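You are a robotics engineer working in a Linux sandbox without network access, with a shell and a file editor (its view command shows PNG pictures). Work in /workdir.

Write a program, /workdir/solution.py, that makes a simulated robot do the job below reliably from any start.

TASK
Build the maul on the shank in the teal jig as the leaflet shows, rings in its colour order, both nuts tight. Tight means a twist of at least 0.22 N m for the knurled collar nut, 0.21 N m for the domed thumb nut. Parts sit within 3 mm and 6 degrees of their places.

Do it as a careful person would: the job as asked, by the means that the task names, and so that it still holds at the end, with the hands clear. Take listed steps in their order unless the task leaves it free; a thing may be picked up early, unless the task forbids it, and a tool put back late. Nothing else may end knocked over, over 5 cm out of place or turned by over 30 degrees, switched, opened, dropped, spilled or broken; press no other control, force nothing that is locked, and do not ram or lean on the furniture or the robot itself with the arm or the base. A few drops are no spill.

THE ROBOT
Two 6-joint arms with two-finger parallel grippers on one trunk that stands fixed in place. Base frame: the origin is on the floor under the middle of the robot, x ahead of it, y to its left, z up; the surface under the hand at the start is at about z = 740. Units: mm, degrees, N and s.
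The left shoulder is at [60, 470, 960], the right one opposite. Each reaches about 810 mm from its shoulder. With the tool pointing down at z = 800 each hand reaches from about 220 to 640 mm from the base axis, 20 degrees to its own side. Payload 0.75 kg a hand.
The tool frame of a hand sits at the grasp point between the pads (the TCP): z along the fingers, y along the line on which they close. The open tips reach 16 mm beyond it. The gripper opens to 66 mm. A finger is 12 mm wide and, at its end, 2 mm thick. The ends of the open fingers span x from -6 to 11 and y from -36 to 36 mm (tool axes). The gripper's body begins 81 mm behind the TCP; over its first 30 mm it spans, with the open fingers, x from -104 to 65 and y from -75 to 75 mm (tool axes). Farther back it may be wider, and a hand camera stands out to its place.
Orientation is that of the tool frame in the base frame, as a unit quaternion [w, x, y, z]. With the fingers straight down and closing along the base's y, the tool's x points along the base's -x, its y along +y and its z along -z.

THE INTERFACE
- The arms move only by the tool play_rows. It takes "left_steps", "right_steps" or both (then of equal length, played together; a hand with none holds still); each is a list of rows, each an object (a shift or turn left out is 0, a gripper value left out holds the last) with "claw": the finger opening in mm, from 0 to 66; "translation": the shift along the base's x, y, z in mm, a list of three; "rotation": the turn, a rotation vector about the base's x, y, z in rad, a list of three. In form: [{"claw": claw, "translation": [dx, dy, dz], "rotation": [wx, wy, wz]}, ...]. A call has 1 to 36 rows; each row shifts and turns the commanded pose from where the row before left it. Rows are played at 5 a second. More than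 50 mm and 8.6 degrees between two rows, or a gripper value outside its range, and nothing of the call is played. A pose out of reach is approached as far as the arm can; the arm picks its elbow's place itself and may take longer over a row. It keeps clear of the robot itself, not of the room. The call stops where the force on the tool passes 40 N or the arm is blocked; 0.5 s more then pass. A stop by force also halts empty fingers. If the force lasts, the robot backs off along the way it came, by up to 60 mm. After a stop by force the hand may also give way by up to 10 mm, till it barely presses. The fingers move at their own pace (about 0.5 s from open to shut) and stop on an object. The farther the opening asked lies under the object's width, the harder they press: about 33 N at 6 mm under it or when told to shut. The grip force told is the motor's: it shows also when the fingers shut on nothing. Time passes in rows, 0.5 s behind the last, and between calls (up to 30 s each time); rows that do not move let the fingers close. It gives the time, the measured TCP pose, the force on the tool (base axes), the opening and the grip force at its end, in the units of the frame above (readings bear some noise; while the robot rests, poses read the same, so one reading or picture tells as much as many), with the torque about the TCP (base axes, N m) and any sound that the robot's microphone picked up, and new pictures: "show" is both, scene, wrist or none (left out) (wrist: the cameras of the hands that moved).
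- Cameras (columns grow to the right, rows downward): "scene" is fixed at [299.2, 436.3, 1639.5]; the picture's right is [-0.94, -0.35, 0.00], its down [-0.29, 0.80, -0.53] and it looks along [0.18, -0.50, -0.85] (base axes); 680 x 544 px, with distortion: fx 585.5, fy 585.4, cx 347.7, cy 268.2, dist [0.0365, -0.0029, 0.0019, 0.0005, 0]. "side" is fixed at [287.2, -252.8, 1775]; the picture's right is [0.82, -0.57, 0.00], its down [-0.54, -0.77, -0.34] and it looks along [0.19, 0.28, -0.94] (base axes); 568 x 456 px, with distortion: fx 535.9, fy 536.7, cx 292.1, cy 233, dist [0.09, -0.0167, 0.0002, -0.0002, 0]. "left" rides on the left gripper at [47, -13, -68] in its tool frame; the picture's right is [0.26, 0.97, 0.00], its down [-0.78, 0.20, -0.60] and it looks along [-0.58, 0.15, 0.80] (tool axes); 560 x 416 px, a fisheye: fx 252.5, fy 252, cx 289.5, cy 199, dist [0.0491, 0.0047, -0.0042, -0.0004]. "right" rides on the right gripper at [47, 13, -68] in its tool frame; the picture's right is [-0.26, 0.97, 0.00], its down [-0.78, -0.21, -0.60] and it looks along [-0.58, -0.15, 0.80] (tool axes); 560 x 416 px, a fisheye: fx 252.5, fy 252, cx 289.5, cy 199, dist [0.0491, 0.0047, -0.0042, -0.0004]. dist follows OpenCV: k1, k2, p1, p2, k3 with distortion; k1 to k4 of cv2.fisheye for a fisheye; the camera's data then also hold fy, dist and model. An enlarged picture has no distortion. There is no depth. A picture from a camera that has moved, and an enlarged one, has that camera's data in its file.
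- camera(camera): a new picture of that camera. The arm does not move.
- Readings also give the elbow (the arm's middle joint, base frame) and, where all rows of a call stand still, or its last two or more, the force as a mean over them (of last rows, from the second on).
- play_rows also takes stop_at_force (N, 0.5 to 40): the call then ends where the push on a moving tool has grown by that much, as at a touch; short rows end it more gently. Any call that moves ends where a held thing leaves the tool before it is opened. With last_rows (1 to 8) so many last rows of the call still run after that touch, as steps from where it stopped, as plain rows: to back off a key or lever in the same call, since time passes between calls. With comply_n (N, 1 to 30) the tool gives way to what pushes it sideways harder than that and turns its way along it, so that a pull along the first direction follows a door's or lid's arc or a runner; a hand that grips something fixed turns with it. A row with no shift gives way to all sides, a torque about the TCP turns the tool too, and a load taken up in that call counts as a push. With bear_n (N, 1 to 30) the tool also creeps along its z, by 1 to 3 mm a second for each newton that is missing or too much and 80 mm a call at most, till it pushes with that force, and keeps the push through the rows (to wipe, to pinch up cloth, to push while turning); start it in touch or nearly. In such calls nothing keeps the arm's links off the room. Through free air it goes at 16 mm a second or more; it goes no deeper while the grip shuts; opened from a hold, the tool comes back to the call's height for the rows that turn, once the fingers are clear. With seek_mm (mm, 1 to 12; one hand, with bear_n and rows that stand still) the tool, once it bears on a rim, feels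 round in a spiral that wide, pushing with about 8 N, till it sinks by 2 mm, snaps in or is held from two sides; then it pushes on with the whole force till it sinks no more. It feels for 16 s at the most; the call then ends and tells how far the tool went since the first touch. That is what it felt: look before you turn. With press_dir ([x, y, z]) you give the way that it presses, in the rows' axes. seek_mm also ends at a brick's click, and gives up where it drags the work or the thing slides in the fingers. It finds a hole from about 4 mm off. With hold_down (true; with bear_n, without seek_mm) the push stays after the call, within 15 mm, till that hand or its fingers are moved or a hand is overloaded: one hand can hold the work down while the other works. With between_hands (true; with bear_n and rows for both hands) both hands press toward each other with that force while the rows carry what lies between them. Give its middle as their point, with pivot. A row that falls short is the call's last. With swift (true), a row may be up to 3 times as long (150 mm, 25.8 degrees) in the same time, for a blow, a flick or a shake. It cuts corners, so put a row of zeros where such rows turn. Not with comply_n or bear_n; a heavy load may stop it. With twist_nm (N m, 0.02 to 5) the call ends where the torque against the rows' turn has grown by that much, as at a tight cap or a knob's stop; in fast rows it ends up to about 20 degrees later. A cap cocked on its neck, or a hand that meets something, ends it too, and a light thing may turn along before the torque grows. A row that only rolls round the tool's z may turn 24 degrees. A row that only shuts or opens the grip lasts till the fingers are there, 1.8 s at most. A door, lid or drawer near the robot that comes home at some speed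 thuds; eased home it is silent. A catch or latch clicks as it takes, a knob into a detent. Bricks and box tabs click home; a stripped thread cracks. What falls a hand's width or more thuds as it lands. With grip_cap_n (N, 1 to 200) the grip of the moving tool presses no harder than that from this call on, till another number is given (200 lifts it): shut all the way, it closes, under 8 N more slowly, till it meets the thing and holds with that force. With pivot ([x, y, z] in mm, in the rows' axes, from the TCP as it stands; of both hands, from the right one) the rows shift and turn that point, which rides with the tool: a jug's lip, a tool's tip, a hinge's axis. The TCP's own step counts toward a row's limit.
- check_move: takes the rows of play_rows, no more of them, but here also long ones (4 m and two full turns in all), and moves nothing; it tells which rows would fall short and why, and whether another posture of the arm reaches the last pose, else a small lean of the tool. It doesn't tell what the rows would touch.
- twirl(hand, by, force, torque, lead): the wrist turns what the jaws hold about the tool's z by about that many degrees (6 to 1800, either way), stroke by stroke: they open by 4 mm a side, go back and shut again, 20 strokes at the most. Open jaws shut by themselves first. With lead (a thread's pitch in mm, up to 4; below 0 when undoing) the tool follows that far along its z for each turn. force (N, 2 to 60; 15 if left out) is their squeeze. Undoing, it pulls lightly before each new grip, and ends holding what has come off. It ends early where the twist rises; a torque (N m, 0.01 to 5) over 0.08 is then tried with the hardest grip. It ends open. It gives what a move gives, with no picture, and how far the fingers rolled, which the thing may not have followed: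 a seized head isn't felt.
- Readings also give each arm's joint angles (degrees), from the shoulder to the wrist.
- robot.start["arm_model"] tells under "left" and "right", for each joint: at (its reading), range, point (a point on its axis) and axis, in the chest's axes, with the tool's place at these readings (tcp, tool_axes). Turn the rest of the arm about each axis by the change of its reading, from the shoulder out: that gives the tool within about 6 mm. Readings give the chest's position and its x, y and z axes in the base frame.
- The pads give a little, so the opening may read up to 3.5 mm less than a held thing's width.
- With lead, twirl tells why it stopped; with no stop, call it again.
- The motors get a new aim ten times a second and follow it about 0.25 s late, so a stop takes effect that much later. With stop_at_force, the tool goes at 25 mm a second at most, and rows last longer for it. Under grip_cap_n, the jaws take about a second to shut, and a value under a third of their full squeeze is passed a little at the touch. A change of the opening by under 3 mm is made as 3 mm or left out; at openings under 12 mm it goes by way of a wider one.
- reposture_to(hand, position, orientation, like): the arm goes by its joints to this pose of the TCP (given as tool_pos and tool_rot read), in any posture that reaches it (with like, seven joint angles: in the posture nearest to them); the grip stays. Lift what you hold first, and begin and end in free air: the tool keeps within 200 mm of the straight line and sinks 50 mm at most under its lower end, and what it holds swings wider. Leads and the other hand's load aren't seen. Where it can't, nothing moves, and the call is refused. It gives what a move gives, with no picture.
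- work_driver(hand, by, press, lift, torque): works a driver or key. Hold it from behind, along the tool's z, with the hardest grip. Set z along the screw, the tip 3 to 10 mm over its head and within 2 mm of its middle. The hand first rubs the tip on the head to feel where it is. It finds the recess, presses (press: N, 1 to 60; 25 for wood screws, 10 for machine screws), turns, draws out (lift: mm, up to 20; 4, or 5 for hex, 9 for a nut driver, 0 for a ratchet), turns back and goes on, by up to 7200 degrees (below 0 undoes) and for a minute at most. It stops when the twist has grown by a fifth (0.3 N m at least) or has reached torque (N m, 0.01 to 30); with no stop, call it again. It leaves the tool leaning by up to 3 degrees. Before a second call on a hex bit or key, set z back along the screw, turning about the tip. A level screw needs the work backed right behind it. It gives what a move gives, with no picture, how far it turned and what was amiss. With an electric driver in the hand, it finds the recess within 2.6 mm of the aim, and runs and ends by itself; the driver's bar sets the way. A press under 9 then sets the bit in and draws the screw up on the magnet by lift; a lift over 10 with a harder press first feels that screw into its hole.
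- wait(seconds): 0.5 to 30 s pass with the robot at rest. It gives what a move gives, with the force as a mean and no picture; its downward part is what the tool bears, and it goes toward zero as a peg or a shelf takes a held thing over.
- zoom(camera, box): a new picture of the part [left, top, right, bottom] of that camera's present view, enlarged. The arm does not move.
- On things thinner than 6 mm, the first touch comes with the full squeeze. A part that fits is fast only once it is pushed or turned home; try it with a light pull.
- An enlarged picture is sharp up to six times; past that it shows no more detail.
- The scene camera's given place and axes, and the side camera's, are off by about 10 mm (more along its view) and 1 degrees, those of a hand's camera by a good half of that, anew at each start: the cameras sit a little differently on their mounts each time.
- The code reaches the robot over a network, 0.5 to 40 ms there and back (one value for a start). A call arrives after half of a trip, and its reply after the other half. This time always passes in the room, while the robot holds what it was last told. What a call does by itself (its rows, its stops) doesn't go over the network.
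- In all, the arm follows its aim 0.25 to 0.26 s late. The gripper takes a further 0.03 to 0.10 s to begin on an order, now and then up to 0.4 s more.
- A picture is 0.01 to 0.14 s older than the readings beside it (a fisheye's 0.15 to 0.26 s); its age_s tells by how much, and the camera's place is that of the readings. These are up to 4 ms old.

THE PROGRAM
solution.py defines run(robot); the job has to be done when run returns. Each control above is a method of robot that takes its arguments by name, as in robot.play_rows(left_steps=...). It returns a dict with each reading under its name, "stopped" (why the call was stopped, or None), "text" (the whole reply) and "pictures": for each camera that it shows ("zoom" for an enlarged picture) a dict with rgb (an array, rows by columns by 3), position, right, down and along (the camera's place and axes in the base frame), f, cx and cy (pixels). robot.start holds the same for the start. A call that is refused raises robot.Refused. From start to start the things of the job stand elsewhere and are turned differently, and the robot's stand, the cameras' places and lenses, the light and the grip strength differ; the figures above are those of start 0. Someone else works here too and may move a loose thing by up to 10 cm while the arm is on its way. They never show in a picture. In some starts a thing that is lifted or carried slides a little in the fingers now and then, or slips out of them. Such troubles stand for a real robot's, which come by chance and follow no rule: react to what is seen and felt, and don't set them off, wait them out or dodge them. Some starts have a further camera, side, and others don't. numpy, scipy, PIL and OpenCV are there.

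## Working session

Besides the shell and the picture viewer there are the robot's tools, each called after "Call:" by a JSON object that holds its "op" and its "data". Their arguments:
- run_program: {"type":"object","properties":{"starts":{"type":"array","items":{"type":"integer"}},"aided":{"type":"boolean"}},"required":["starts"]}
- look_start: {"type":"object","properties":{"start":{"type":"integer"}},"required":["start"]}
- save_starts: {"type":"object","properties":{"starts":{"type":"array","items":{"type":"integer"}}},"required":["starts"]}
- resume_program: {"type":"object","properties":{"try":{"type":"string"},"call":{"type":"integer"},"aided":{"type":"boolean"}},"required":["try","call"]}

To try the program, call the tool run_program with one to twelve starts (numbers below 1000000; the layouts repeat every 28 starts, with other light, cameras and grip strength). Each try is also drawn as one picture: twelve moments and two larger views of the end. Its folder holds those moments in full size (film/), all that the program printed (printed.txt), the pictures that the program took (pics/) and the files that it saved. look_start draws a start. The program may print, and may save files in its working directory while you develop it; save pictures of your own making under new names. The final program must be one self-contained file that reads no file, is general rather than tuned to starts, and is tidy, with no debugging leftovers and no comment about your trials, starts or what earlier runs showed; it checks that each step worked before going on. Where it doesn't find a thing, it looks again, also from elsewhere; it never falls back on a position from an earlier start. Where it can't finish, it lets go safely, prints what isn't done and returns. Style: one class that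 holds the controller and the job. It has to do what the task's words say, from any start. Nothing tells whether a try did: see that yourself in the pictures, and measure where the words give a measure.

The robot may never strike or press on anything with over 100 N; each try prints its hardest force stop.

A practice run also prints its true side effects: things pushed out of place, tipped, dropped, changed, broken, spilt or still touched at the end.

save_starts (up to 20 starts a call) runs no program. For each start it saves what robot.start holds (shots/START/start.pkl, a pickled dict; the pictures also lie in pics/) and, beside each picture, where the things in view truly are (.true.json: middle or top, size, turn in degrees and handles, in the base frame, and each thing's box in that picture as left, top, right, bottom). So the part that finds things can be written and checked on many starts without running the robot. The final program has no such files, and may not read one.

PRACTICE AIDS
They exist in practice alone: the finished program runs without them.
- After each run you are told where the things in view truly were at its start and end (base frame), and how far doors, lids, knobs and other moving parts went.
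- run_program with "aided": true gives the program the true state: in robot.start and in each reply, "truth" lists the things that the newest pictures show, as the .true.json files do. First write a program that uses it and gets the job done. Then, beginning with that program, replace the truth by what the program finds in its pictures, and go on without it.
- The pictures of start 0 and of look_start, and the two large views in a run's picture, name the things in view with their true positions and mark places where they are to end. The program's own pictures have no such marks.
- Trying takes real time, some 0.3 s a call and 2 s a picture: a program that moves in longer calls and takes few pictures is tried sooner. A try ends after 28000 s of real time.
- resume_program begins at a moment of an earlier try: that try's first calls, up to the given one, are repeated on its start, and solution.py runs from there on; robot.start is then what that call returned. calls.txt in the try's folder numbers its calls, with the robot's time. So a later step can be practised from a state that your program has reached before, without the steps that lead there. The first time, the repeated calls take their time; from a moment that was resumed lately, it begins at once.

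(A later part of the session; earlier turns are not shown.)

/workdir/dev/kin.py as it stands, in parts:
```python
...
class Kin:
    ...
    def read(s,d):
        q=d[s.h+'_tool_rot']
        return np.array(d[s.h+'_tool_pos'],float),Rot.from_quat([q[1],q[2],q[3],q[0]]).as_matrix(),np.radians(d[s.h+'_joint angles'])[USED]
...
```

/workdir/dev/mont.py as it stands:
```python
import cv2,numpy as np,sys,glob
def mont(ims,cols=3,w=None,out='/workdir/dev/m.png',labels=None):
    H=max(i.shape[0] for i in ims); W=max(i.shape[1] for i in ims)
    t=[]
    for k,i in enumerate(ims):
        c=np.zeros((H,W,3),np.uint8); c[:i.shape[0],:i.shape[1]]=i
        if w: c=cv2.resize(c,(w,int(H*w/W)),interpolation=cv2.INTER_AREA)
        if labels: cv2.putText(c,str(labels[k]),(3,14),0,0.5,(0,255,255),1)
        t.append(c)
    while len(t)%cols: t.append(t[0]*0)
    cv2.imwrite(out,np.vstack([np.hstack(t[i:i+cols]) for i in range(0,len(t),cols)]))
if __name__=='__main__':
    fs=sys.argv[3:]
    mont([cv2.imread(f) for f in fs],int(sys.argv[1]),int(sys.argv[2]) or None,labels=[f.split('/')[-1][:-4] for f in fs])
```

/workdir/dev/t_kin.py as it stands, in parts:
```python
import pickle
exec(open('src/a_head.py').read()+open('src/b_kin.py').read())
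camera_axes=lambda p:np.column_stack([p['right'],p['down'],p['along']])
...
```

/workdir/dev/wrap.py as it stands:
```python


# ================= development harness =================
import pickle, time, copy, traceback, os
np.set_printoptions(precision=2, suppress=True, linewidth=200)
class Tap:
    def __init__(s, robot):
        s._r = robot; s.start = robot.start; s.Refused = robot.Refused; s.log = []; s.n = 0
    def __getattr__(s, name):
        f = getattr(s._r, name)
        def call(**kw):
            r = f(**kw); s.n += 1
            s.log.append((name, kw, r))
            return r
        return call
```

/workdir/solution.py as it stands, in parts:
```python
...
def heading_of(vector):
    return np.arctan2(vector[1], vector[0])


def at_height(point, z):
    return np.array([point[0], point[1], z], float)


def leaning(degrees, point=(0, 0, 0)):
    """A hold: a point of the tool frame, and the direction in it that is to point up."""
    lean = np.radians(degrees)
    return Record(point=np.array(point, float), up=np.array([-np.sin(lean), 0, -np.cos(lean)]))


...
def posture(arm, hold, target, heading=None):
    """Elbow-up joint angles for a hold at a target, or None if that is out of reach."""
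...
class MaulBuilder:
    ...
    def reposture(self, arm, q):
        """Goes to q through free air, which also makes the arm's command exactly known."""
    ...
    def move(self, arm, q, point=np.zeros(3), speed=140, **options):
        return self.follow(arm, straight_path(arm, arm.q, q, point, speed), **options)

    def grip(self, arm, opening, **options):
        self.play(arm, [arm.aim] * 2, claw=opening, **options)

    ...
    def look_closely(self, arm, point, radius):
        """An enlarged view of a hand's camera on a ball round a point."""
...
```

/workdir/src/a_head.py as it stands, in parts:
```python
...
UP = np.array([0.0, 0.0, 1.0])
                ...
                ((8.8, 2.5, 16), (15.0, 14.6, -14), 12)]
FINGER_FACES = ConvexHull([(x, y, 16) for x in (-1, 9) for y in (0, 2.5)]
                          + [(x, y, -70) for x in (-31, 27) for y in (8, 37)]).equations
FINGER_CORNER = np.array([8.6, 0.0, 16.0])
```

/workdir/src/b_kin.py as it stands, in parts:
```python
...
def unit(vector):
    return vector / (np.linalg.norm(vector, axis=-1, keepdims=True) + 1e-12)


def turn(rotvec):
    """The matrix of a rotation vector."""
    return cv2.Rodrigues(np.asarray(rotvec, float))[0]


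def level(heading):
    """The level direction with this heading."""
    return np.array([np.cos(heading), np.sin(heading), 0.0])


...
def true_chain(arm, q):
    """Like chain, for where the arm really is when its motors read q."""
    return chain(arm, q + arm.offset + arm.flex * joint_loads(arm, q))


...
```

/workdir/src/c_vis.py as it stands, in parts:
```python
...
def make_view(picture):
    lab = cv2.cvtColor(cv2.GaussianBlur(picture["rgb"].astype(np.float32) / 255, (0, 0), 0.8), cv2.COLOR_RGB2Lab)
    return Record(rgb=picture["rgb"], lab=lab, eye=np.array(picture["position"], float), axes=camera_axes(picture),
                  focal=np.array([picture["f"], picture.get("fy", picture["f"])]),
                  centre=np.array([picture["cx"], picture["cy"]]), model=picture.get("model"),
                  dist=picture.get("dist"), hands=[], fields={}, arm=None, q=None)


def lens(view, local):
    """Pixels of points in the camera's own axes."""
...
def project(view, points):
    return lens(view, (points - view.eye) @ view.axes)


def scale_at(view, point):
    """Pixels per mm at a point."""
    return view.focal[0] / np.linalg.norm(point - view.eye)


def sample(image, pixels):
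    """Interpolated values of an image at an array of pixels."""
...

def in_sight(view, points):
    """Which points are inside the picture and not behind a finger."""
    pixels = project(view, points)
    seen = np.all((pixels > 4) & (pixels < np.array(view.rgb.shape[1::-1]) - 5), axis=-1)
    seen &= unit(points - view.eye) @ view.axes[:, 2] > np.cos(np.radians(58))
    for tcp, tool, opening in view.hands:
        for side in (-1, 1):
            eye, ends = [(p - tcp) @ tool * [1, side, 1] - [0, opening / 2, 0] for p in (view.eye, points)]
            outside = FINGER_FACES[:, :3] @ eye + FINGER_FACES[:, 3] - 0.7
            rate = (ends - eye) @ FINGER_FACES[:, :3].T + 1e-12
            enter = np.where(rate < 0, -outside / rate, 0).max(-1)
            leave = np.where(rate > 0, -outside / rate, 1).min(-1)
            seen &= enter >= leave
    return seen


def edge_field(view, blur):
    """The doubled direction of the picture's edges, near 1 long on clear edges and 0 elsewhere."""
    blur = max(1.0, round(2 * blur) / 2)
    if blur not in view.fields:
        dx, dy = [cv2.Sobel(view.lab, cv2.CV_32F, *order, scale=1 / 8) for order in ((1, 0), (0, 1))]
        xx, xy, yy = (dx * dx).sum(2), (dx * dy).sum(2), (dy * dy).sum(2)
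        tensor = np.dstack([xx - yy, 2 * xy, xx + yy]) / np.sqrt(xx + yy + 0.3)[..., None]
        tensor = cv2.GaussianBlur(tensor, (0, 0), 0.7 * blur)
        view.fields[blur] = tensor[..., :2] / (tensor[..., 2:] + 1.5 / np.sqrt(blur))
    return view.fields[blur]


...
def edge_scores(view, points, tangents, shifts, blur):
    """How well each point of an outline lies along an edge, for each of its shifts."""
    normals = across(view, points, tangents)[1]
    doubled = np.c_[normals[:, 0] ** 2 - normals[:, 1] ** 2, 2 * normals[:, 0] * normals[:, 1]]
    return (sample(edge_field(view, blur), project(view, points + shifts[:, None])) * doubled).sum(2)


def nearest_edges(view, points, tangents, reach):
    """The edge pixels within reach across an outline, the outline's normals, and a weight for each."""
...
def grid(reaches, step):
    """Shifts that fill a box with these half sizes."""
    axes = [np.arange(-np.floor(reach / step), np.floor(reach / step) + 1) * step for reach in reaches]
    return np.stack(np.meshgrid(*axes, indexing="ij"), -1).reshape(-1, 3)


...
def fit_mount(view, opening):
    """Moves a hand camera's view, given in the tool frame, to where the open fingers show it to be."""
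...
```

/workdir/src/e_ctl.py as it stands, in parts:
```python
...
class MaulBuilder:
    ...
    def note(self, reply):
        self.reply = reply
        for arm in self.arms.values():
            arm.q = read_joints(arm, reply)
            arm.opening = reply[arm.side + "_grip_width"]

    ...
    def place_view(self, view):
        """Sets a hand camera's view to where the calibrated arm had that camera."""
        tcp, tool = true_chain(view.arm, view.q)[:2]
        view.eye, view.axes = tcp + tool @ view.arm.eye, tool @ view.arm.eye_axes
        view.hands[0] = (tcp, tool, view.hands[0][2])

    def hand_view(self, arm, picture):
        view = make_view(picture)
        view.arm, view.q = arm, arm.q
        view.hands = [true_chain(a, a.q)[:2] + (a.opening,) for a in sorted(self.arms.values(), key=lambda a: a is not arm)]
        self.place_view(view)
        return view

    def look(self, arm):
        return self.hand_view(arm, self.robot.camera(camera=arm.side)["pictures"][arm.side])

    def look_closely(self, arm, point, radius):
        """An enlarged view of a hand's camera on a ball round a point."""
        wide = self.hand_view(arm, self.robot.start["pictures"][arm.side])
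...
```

View /workdir/dev/m.png

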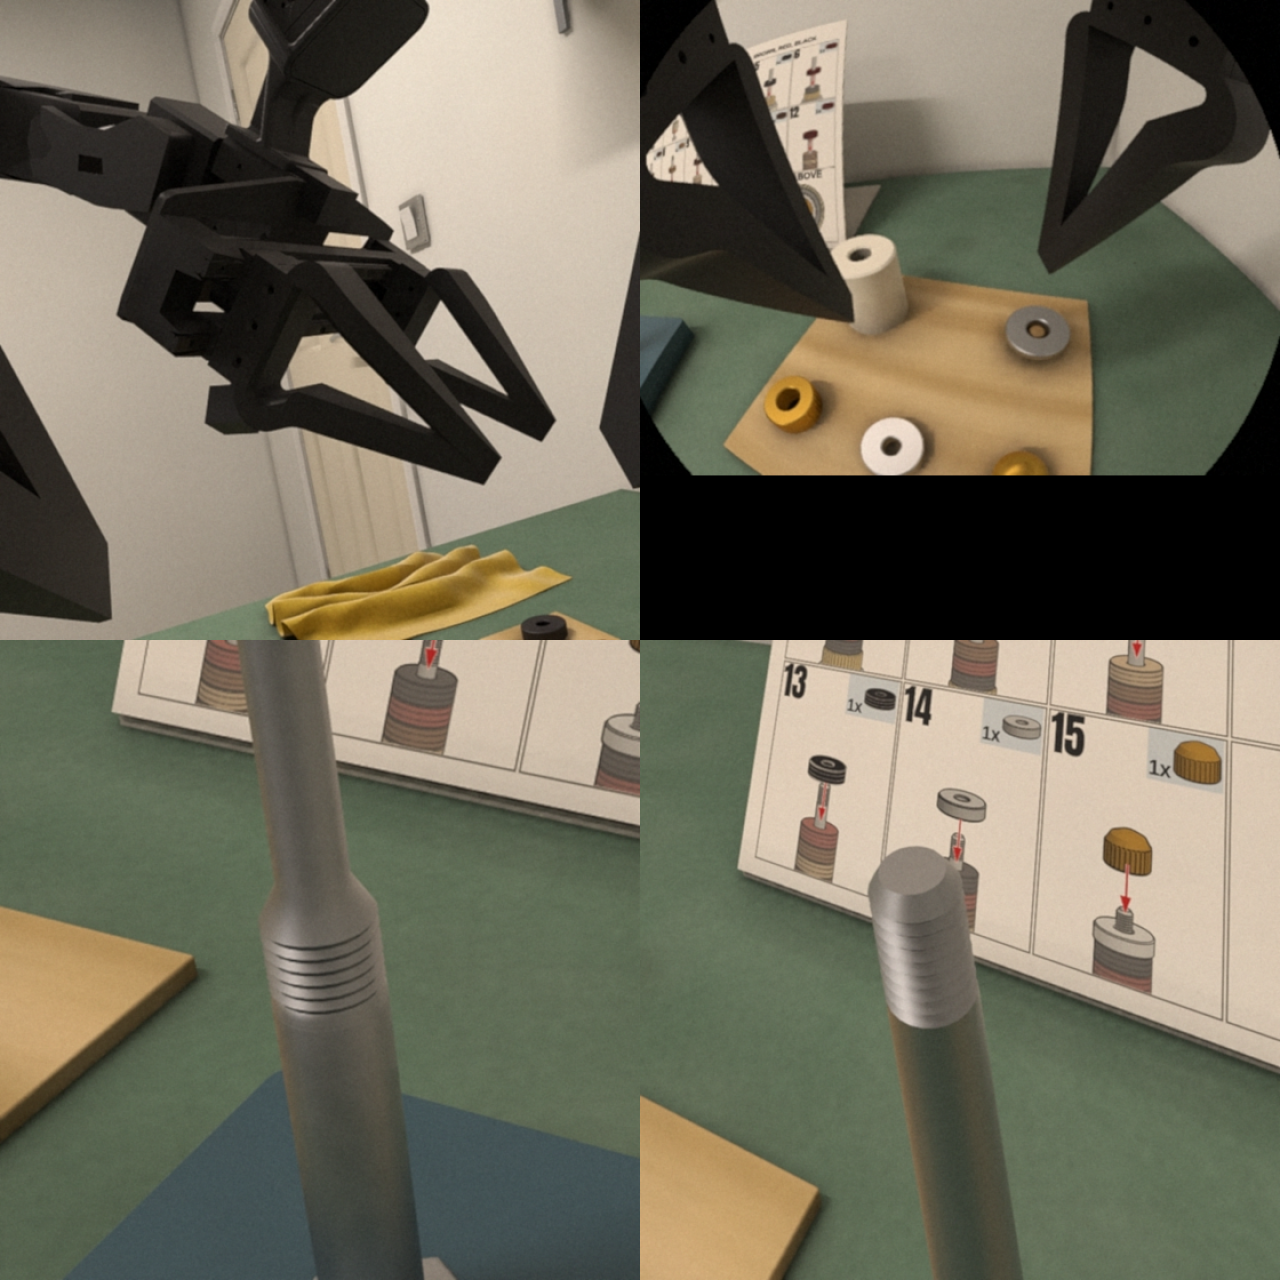

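```bash
cd /workdir && python3 - <<'E'
import re
s=open('src/a_head.py').read()
s=s.replace('''FINGER_FACES = ConvexHull([(x, y, 16) for x in (-1, 9) for y in (0, 2.5)]
                          + [(x, y, -70) for x in (-31, 27) for y in (8, 37)]).equations
FINGER_CORNER = np.array([8.6, 0.0, 16.0])
''','''FINGER_HULL = np.array([(x, y, 16) for x in (-1, 9) for y in (0, 2.5)] + [(x, y, -70) for x in (-31, 27) for y in (8, 37)])
FINGER_CORNER = np.array([8.6, 0.0, 16.0])

# The turned parts, each as (radius, height) corners from its underside round to its top.
PROFILES = {name: np.array(corners, float) for name, corners in {
    "shank": [(8, 0), (8, 80), (5, 86), (5, 190), (3.5, 193), (0, 193)],
    "head": [(9, 0), (26, 0), (26, 60), (9, 60)],
    "washer": [(9, 0), (23, 0), (23, 6), (9, 6)],
    "collar nut": [(8.5, 0), (18, 0), (18, 16), (8.5, 16)],
    "ring": [(6, 0), (17, 0), (17, 10), (6, 10)],
    "pommel": [(6, 0), (18, 0), (18, 9), (6, 9)],
    "thumb nut": [(5, 0), (14, 0), (14, 12), (12.5, 15), (9.5, 17.6), (5, 19.4), (0, 20)],
}.items()}
''')
open('src/a_head.py','w').write(s)
s=open('src/c_vis.py').read()
a=s.index('def in_sight'); b=s.index('def edge_field')
s=s[:a]+'''def block(view, points):
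    """The faces of the hull round some points, in the camera's own axes."""
    return ConvexHull((points - view.eye) @ view.axes).equations


def in_sight(view, points):
    """Which points are inside the picture and not behind one of the view's blocks."""
    local = (points - view.eye) @ view.axes
    pixels = lens(view, local)
    seen = np.all((pixels > 4) & (pixels < np.array(view.rgb.shape[1::-1]) - 5), axis=-1)
    seen &= unit(local)[..., 2] > np.cos(np.radians(58))
    for faces in view.blocks:
        outside, rate = faces[:, 3] - 0.7, local @ faces[:, :3].T + 1e-12
        seen &= np.where(rate < 0, -outside / rate, 0).max(-1) >= np.where(rate > 0, -outside / rate, 1).min(-1)
    return seen


'''+s[b:]
s=s.replace('hands=[]','blocks=[]')
open('src/c_vis.py','w').write(s)
E
cat > src/d_parts.py <<'E'


# ---------------------------------------------------------------- turned parts in pictures

def outline(profile, base, axis, eye):
    """Points and tangents along the edges and the silhouette that a turned part shows to an eye."""
    rise = (eye - base) @ axis
    front = eye - base - rise * axis
    distance = np.linalg.norm(front)
    normals = unit(np.diff(profile, axis=0)[:, ::-1] * [1, -1])
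    points, tangents = [], []
    for i, (radius, height) in enumerate(profile):
        angles = np.linspace(0, 2 * np.pi, int(10 * np.sqrt(radius)), endpoint=False)
        faces = normals[max(i - 1, 0):i + 1]
        facing = np.outer(distance * np.cos(angles) - radius, faces[:, 0]) + (rise - height) * faces[:, 1] > 0
        smooth = len(faces) == 2 and faces[0] @ faces[1] > 0.6
        angles = angles[facing.any(1) & ~(facing.all(1) & smooth)]
        points.append(np.c_[radius * np.cos(angles), radius * np.sin(angles), height + 0 * angles])
        tangents.append(np.c_[-np.sin(angles), np.cos(angles), 0 * angles])
    for low, high, (outward, upward) in zip(profile, profile[1:], normals):
        cosine = (low[0] - upward * (rise - low[1]) / max(outward, 1e-6)) / distance
        if abs(cosine) < 1:
            count = int(2 * np.sqrt(np.linalg.norm(high - low)))
            for sine in np.sqrt(1 - cosine ** 2) * np.array([-1, 1]):
                first, last = np.array([low, high])[:, [0, 0, 1]] * [cosine, sine, 1]
                points.append(first + (last - first) * (np.arange(count)[:, None] + 0.5) / count)
                tangents.append(np.tile(unit(last - first), (count, 1)))
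    frame = np.array([unit(front), np.cross(axis, unit(front)), axis])
    return base + np.vstack(points) @ frame, np.vstack(tangents) @ frame


def seen_outline(view, profile, base, axis=UP):
    """The part of the outline that is in sight, and its share of the whole."""
    points, tangents = outline(profile, base, axis, view.eye)
    seen = in_sight(view, points)
    return points[seen], tangents[seen], seen.mean()


def match(views, profile, base, shifts, blur, axis=UP):
    """For each shift, how well the part's outline lies on edges that are blurred by so many mm: 0 to 1."""
    total, count = np.zeros(len(shifts)), 0
    for view in views:
        points, tangents, _ = seen_outline(view, profile, base, axis)
        total += edge_scores(view, points, tangents, shifts, blur * scale_at(view, base)).sum(1)
        count += len(points)
    return total / max(count, 25)


def best_place(views, profile, base, reaches, step=1.0, axis=UP):
    shifts = grid(reaches, step)
    return base + shifts[match(views, profile, base, shifts, step, axis).argmax()]


def sighting(view, profile, base, axis, reach):
    """The outline's points from the base, with the edges found within reach (mm) of them."""
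    points, tangents, _ = seen_outline(view, profile, base, axis)
    scale = scale_at(view, base + axis * profile[-1, 1])
    edges, normals, weights = nearest_edges(view, points, tangents, max(1.5, reach * scale))
    weights *= np.clip(edge_scores(view, points, tangents, np.zeros((1, 3)), reach * scale)[0] * 2, 0, 1)
    return Record(view=view, points=points - base, edges=edges, normals=normals,
                  weights=weights / np.hypot(0.35, 0.15 * scale))


def gaps(seen, base, rotation=np.eye(3)):
    """The weighted distances between a sighting's edges and the outline of the part at this place."""
    return ((project(seen.view, base + seen.points @ rotation.T) - seen.edges) * seen.normals).sum(1) * seen.weights


def soften(misses):
    """Takes the weight off large misses in a least-squares fit."""
    return np.sign(misses) * np.sqrt(np.log1p(misses ** 2))


def fit_part(views, profile, base, slack, expected=None, tilt_slack=1e-4, axis=UP):
    """Fits a part that lies near base to the views. It is expected to within slack, and upright to within tilt_slack."""
    expected = base if expected is None else expected

    def misses(change):
        rotation = turn([*change[3:], 0])
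        return np.r_[soften(np.concatenate([gaps(seen, base + change[:3], rotation) for seen in sightings])) / 2,
                     (base + change[:3] - expected) / slack, (rotation @ axis)[:2] / tilt_slack]

    for reach in (1.5, 0.8, 0.5):
        sightings = [sighting(view, profile, base, axis, reach) for view in views]
        change = least_squares(misses, np.zeros(5), x_scale="jac", ftol=1e-4, max_nfev=15).x
        base, axis = base + change[:3], turn([*change[3:], 0]) @ axis
    return Record(base=base, axis=axis, score=match(views, profile, base, np.zeros((1, 3)), 0.3, axis)[0],
                  share=max(seen_outline(view, profile, base, axis)[2] for view in views))


def candidates(view, profile, centre, reach):
    """Places on a level square round centre where the view may show an upright part, the likeliest first."""
    found = []
    for tile in centre + grid((reach + 20, reach + 20, 0), 40):
        if in_sight(view, tile + grid((20, 20, 0), 20)).any():
            shifts = grid((22, 22, 0), 2)
            scores = edge_scores(view, *outline(profile, tile, UP, view.eye), shifts, 1.5 * scale_at(view, tile)).mean(1)
            peaks = (scores == maximum_filter(scores.reshape(23, 23), 7).ravel()) & (np.abs(shifts).max(1) < 21)
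            found += [(scores[i], tile + shifts[i]) for i in np.flatnonzero(peaks & (scores > 0.2))]
    places = []
    for _, place in sorted(found, key=lambda item: -item[0]):
        if all(np.linalg.norm(place - other) > 12 for other in places):
            places.append(place)
    return places


def colour_of(view, profile, base):
    """The logarithm of a part's colour, taken on its top."""
    radius, height = profile[-2:].mean(0) if profile[-1, 0] else profile[-3]
    points = base + height * UP + radius * np.array([level(a) for a in np.linspace(0, 2 * np.pi, 24, endpoint=False)])
    points = points[in_sight(view, points)]
    return np.log(np.median(sample(view.rgb, project(view, points)), axis=0) + 4) if len(points) else np.zeros(3)
E
cat > dev/lib.py <<'E'
import pickle,sys,time,glob,json
src=''.join(open(f).read() for f in sorted(glob.glob('/workdir/src/[a-z]_*.py')))
open('/tmp/all.py','w').write(src)
exec(compile(src,'/tmp/all.py','exec'))
sys.path.insert(0,'/workdir/dev')
from mont import mont
np.set_printoptions(precision=2, suppress=True, linewidth=200)
def draw(view,items,k=1,flip=True):
    im=cv2.resize(view.rgb[...,::-1],None,fx=k,fy=k,interpolation=cv2.INTER_CUBIC)
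    for it in items:
        prof,base,axis=it[:3]
        p=seen_outline(view,prof,base,axis)[0]
        for u in project(view,p): cv2.circle(im,tuple(int(x) for x in ((u+0.5)*k-0.5)*16),16,it[3] if len(it)>3 else (255,0,255),-1,cv2.LINE_AA,4)
    return np.ascontiguousarray(im[::-1,::-1]) if flip else im
E
python3 - <<'E'
s=open('/workdir/src/e_ctl.py').read()
a=s.index('        view.hands[0] ='); b=s.index('    def look(self')
s=s[:a]+'''
    def hand_view(self, arm, picture):
        view = make_view(picture)
        view.arm, view.q = arm, arm.q
        self.place_view(view)
        for hand in self.arms.values():
            tcp, tool = true_chain(hand, hand.q)[:2]
            finger = FINGER_HULL + [0, hand.opening / 2, 0]
            view.blocks += [block(view, tcp + finger * [1, side, 1] @ tool.T) for side in (-1, 1)]
        return view

'''+s[b:]
open('/workdir/src/e_ctl.py','w').write(s)
E
cat > dev/b1.py <<'E'
exec(open('/workdir/dev/lib.py').read())
ims=[]
for s in (3,4):
    L=pickle.load(open(f'runs/010_start{s}/log.pkl','rb'))
    b=MaulBuilder(Record(start=L['start']))
    for i,names,c in((0,['ring'],[520,170,746]),(12,['head','washer','collar nut','pommel','thumb nut'],[520,-330,746])):
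        sh=L['shots'][i]; b.note(sh['reply']); arm=b.arms[sh['side']]
        v=make_view(sh['picture']); v.eye,v.axes=arm.eye,arm.eye_axes
        t=time.time(); r=fit_mount(v,arm.opening); print('mount',r,v.eye-arm.eye,time.time()-t); arm.eye,arm.eye_axes=v.eye,v.axes
        v=b.hand_view(arm,sh['picture']); items=[]
        for n in names:
            t=time.time(); C=candidates(v,PROFILES[n],np.array(c,float)+UP*8*(n=='washer'),180); print(n,len(C),time.time()-t)
            for p in C[:13 if n=='ring' else 3]:
                f=fit_part([v],PROFILES[n],p,np.array([30,30,8])); print('   ',f.base,round(f.score,2),round(f.share,2),np.exp(colour_of(v,PROFILES[n],f.base)))
                if f.score>0.4: items.append((PROFILES[n],f.base,UP))
            print(time.time()-t)
        ims.append(draw(v,items,2)[400:,200:900])
mont(ims,2)
E
python3 dev/b1.py
```

```text
mount 0.09518270555113643 [-1.72  4.33 -9.61] 0.35471677780151367
ring 22 0.5178279876708984
    [441.54 197.4  733.75] 0.79 1.0 [64.  74.5 99. ]
    [443.3  264.06 736.15] 0.78 1.0 [127.  56.  49.]
    [508.15 195.25 732.9 ] 0.75 1.0 [64.5 78.  57. ]
    [509.53 261.68 735.44] 0.72 1.0 [98.5 64.5 45.5]
    [578.74 258.42 728.67] 0.69 1.0 [56. 50. 47.]
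    [438.26 132.42 735.91] 0.68 0.95 [104.   67.   47.5]
    [573.24 193.65 732.71] 0.64 1.0 [107.  68.  48.]
    [433.56  71.62 743.19] 0.62 0.78 [181.  138.5  95.5]
    [567.14 130.85 738.63] 0.51 1.0 [189. 146. 102.]
    [433.3  376.37 745.64] 0.29 1.0 [193.  154.5  56. ]
    [683.72 -35.86 746.46] 0.08 0.59 [161. 149. 137.]
    [498.95 135.61 745.02] 0.7 0.24 [1. 1. 1.]
    [627.97 364.57 747.97] 0.22 1.0 [188.5 154.   68.5]
0.7016313076019287
mount 0.08565542294813344 [-0.51 -0.03  0.82] 0.19618821144104004
head 9 0.7063610553741455
    [ 591.79 -322.42  745.58] 0.72 1.0 [225.  204.5 177. ]
    [ 472.08 -282.65  750.03] 0.35 1.0 [171.5 133.   71. ]
    [ 515.98 -427.2   742.6 ] 0.28 1.0 [127.5 111.5  95.5]
0.745703935623169
washer 12 0.5423455238342285
    [ 548.67 -442.07  747.64] 0.63 1.0 [118. 110.  99.]
    [ 505.76 -279.34  747.97] 0.56 1.0 [165.  120.   52.5]
    [ 478.16 -348.55  753.1 ] 0.45 1.0 [179.  154.5 132.5]
0.5891194343566895
collar nut 9 0.5595543384552002
    [ 509.38 -273.35  735.55] 0.76 1.0 [204.5 151.   60. ]
    [ 480.28 -342.9   732.14] 0.73 1.0 [210.  194.  178.5]
    [ 452.12 -408.88  739.83] 0.47 1.0 [125.5  92.   40.5]
0.6005170345306396
pommel 10 0.539778470993042
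    [ 480.37 -342.97  738.6 ] 0.8 1.0 [209.5 193.5 178. ]
    [ 507.55 -273.97  744.94] 0.76 1.0 [203.  150.5  60.5]
    [ 458.88 -414.66  731.74] 0.49 1.0 [121.  89.  39.]
0.5862545967102051
thumb nut 22 0.3663508892059326
    [ 472.58 -340.52  756.14] 0.68 1.0 [205.  188.  171.5]
    [ 508.61 -276.57  746.74] 0.68 1.0 [178.5 133.5  57. ]
    [ 454.63 -409.07  740.5 ] 0.67 1.0 [130.   93.5  36.5]
0.40730905532836914
mount 0.12289757223494516 [-8.11 -3.4  -4.82] 0.35028815269470215
ring 21 0.4653286933898926
    [474.32 270.12 738.37] 0.81 1.0 [185.   82.5  69. ]
    [469.13 204.05 737.91] 0.79 0.96 [ 94.5 105.5 130.5]
    [541.86 264.52 738.12] 0.74 1.0 [140.5  91.   62.5]
    [537.28 197.81 736.51] 0.73 1.0 [ 94.  108.5  77. ]
    [611.59 258.46 734.69] 0.71 1.0 [81.5 70.5 62.5]
    [605.3  191.8  736.06] 0.65 1.0 [154.5  97.   63. ]
    [594.71 128.93 742.8 ] 0.47 1.0 [259. 204. 137.]
    [441.85 374.55 745.66] 0.28 1.0 [259. 215.  75.]
    [653.76 372.69 746.31] 0.27 1.0 [258.5 218.5 100.5]
    [596.12 363.56 743.89] 0.26 1.0 [259.  219.5  86. ]
    [607.58 227.91 746.81] 0.24 1.0 [257.5 206.  137.5]
    [443.74 181.54 744.12] 0.23 0.86 [234. 185. 120.]
    [424.26  71.86 744.46] 0.08 0.72 [209.  168.5 109. ]
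0.6381804943084717
mount 0.0997897055705638 [ 2.47  4.85 -4.19] 0.15682053565979004
head 13 0.6952841281890869
    [ 545.9  -217.61  744.02] 0.69 1.0 [254. 233. 196.]
    [ 422.06 -245.07  746.82] 0.38 1.0 [195. 152.  84.]
    [ 724.21 -189.48  747.8 ] 0.27 1.0 [189.  168.  142.5]
0.7484040260314941
washer 11 0.6049842834472656
    [ 446.75 -235.29  749.15] 0.62 1.0 [221.5 167.5  75. ]
    [ 581.44 -338.73  740.92] 0.64 1.0 [147.5 134.  116. ]
    [ 469.08 -305.17  748.83] 0.42 1.0 [207.5 177.  142.5]
0.6634471416473389
collar nut 8 0.613544225692749
    [ 447.67 -229.92  738.26] 0.81 1.0 [259.  201.   84.5]
    [ 467.35 -300.73  727.72] 0.76 1.0 [251. 231. 207.]
    [ 557.54 -339.18  762.54] 0.53 1.0 [146. 133. 115.]
0.6600770950317383
pommel 10 0.538017988204956
    [ 467.08 -300.8   734.72] 0.82 1.0 [250. 231. 208.]
    [ 448.12 -229.8   744.3 ] 0.81 1.0 [256.5 200.   86. ]
    [ 569.37 -336.26  756.41] 0.47 1.0 [145.5 132.  114.5]
0.5777876377105713
thumb nut 23 0.32720255851745605
    [ 451.16 -232.09  743.04] 0.74 1.0 [246.  187.5  81. ]
    [ 458.12 -301.13  755.64] 0.73 1.0 [247.  223.5 197.5]
    [ 483.17 -368.34  738.41] 0.71 1.0 [147.5 102.5  37.5]
0.3765742778778076
```

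View /workdir/dev/m.png

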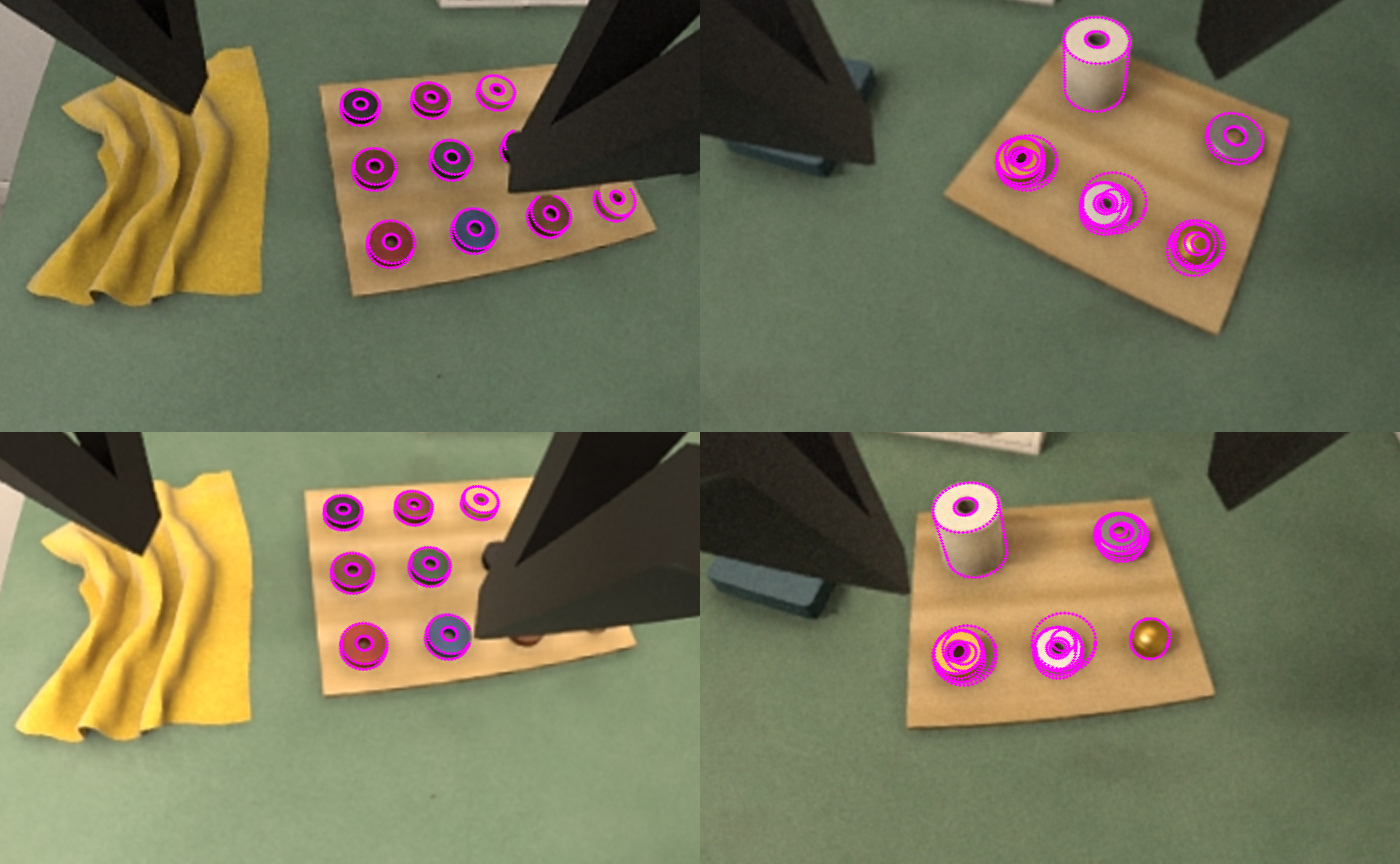

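```bash
cd /workdir && cat > dev/e5.py <<'E'
class Dev(MaulBuilder):
    shots=[]
    def hand_view(self,arm,picture):
        v=MaulBuilder.hand_view(self,arm,picture)
        if picture is not self.robot.start['pictures'][arm.side]: self.shots.append(dict(side=arm.side,picture=picture,reply={k:x for k,x in self.reply.items() if k!='pictures'},tag=self.tag))
        return v
def run(robot):
    b=Dev(robot); b.tag='survey'
    T={t['name']:np.array(t['centre']) for t in robot.start['truth']}
    try:
        S=np.array([515,-80,958.])
        for a in b.arms.values():
            v=make_view(robot.start['pictures'][a.side]); v.eye,v.axes=a.eye,a.eye_axes
            print(fit_mount(v,a.opening)); a.eye,a.eye_axes=v.eye,v.axes
            a.home=posture(a,leaning(10),at_height(a.shoulder+360*level(np.radians(28)*a.axes[0,2]),1000))
            b.reposture(a,a.home); b.grip(a,0)
        for a,c,names in((b.arms['left'],[530,165,750],['red leather ring','beige leather ring']),(b.arms['right'],[540,-330,750],['maul head','steel head washer','knurled collar nut','pommel ring','domed thumb nut'])):
            b.tag='home'; b.look(a); b.tag='survey'
            c=np.array(c,float); o=heading_of(c-a.shoulder); sg=a.axes[0,2]
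            for back,side,z,th,dh in((90,0,900,5,None),(110,0,850,40,None),(70,0,870,25,35),(70,0,870,25,-35)):
                hd=None if dh is None else o+np.radians(dh)
                P=at_height(c-back*level(o if hd is None else hd)+sg*side*level(o+np.pi/2),z)
                b.move(a,posture(a,leaning(th),P,hd),rest=1); b.look(a)
            b.move(a,posture(a,leaning(25),at_height(c,870)))
            b.grip(a,66)
            for n in names:
                if n not in T: continue
                p=T[n]; o=heading_of(p-a.shoulder); b.tag=n
                for back,z,th in(((30,840,30),(60,800,45)) if 'maul' in n else ((0,810,25),(50,790,42))):
                    b.move(a,posture(a,leaning(th,FINGER_CORNER),at_height(p-back*level(o),z)),rest=1); b.look(a); b.look_closely(a,p,50 if 'maul' in n else 36)
                b.move(a,posture(a,leaning(25,FINGER_CORNER),at_height(p-50*level(o),850)))
            o=heading_of(S-a.shoulder); b.tag='shank'
            for back,z,th in((130,900,25),(60,860,48),(60,975,48)):
                b.move(a,posture(a,leaning(th,FINGER_CORNER),at_height(S-back*level(o),z)),rest=1); b.look(a)
                if z==860: b.look_closely(a,at_height(S,840),30)
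                if z==975: b.look_closely(a,at_height(S,945),30)
            b.move(a,a.home)
    finally:
        pickle.dump(dict(start=robot.start,shots=b.shots),open('log.pkl','wb'))
E
cat src/[a-e]_*.py dev/wrap.py dev/e5.py > solution.py; python3 -c "import solution"
```

```text
(no output)
```

Call:
{"op": "run_program", "data": {"starts": [5,6], "aided": true}}

```text
start 5: the program ran to its end; ended at 127 s after 93 calls; force stops 0; side effects: none; picture: runs/011_start5/film.png
truly, at the start (base frame, mm): maul head middle [579.0, -272.0, 776.0], turned 81.0 degrees; steel head washer middle [560.0, -398.0, 757.0], turned 81.0 degrees; black leather ring middle [561.0, 135.0, 751.0], turned 96.0 degrees; red leather ring middle [482.0, 257.0, 751.0], turned 96.0 degrees; brown leather ring middle [620.0, 206.0, 751.0], turned 96.0 degrees; beige leather ring middle [502.0, 63.0, 751.0], turned 96.0 degrees; brown leather ring middle [547.0, 264.0, 751.0], turned 96.0 degrees; beige leather ring middle [627.0, 142.0, 751.0], turned 96.0 degrees; brown leather ring middle [495.0, 128.0, 751.0], turned 96.0 degrees; red leather ring middle [568.0, 70.0, 751.0], turned 96.0 degrees; black leather ring middle [613.0, 271.0, 751.0], turned 96.0 degrees; pommel ring middle [471.0, -316.0, 750.0], turned 81.0 degrees; knurled collar nut middle [482.0, -245.0, 754.0], turned 81.0 degrees; domed thumb nut middle [461.0, -385.0, 756.0], turned 81.0 degrees; maul shank middle [515.0, -80.0, 856.0], turned -90.0 degrees; maul jig middle [515.0, -80.0, 752.0], turned -90.0 degrees
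truly, at the end (base frame, mm): maul head middle [579.0, -272.0, 776.0], turned 81.0 degrees; steel head washer middle [560.0, -398.0, 757.0], turned 81.0 degrees; black leather ring middle [561.0, 135.0, 751.0], turned 96.0 degrees; red leather ring middle [482.0, 257.0, 751.0], turned 96.0 degrees; brown leather ring middle [620.0, 206.0, 751.0], turned 96.0 degrees; beige leather ring middle [502.0, 63.0, 751.0], turned 96.0 degrees; brown leather ring middle [547.0, 264.0, 751.0], turned 96.0 degrees; beige leather ring middle [627.0, 142.0, 751.0], turned 96.0 degrees; brown leather ring middle [495.0, 128.0, 751.0], turned 96.0 degrees; red leather ring middle [568.0, 70.0, 751.0], turned 96.0 degrees; black leather ring middle [613.0, 271.0, 751.0], turned 96.0 degrees; pommel ring middle [471.0, -316.0, 750.0], turned 81.0 degrees; knurled collar nut middle [482.0, -245.0, 754.0], turned 81.0 degrees; domed thumb nut middle [461.0, -385.0, 756.0], turned 81.0 degrees; maul parts board middle [521.0, -324.0, 748.0], turned -99.0 degrees; blue leather ring middle [489.0, 192.0, 751.0], turned 96.0 degrees
0.16335216640047384
0.11483973396654068

start 6: the program ran to its end; ended at 125 s after 93 calls; force stops 0; side effects: none; picture: runs/011_start6/film.png
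truly, at the start (base frame, mm): maul head middle [594.0, -289.0, 776.0], turned 59.0 degrees; steel head washer middle [529.0, -399.0, 757.0], turned 59.0 degrees; black leather ring middle [526.0, 130.0, 751.0], turned 75.0 degrees; red leather ring middle [497.0, 273.0, 751.0], turned 75.0 degrees; brown leather ring middle [607.0, 175.0, 751.0], turned 75.0 degrees; beige leather ring middle [445.0, 85.0, 751.0], turned 75.0 degrees; brown leather ring middle [560.0, 255.0, 751.0], turned 75.0 degrees; beige leather ring middle [590.0, 113.0, 751.0], turned 75.0 degrees; brown leather ring middle [462.0, 147.0, 751.0], turned 75.0 degrees; red leather ring middle [509.0, 67.0, 751.0], turned 75.0 degrees; black leather ring middle [624.0, 238.0, 751.0], turned 75.0 degrees; pommel ring middle [477.0, -290.0, 750.0], turned 59.0 degrees; knurled collar nut middle [514.0, -228.0, 754.0], turned 59.0 degrees; domed thumb nut middle [442.0, -350.0, 756.0], turned 59.0 degrees; maul shank middle [515.0, -80.0, 856.0], turned -90.0 degrees; blue leather ring middle [480.0, 210.0, 751.0], turned 75.0 degrees
truly, at the end (base frame, mm): maul head middle [594.0, -289.0, 776.0], turned 59.0 degrees; steel head washer middle [529.0, -399.0, 757.0], turned 59.0 degrees; black leather ring middle [526.0, 130.0, 751.0], turned 75.0 degrees; red leather ring middle [497.0, 273.0, 751.0], turned 75.0 degrees; brown leather ring middle [607.0, 175.0, 751.0], turned 75.0 degrees; beige leather ring middle [445.0, 85.0, 751.0], turned 75.0 degrees; brown leather ring middle [560.0, 255.0, 751.0], turned 75.0 degrees; beige leather ring middle [590.0, 113.0, 751.0], turned 75.0 degrees; brown leather ring middle [462.0, 147.0, 751.0], turned 75.0 degrees; red leather ring middle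 [509.0, 67.0, 751.0], turned 75.0 degrees; black leather ring middle [624.0, 238.0, 751.0], turned 75.0 degrees; pommel ring middle [477.0, -290.0, 750.0], turned 59.0 degrees; knurled collar nut middle [514.0, -228.0, 754.0], turned 59.0 degrees; domed thumb nut middle [442.0, -350.0, 756.0], turned 59.0 degrees; blue leather ring middle [480.0, 210.0, 751.0], turned 75.0 degrees; maul parts board middle [520.0, -315.0, 748.0], turned -121.0 degrees
0.12063074698079781
0.12227584574505229
```

```bash
cd /workdir && cat > dev/b2.py <<'E'
exec(open('/workdir/dev/lib.py').read())
L=pickle.load(open(f'runs/011_start5/log.pkl','rb'))
S=[(i,s) for i,s in enumerate(L['shots']) if 'model' not in s['picture'] or not s['picture']['model']]
mont([s['picture']['rgb'][::-1,::-1,::-1] for i,s in S],5,380,labels=[f"{i}{s['side'][0]}{s['tag']}" for i,s in S])
E
python3 dev/b2.py
```

```text
(no output)
```

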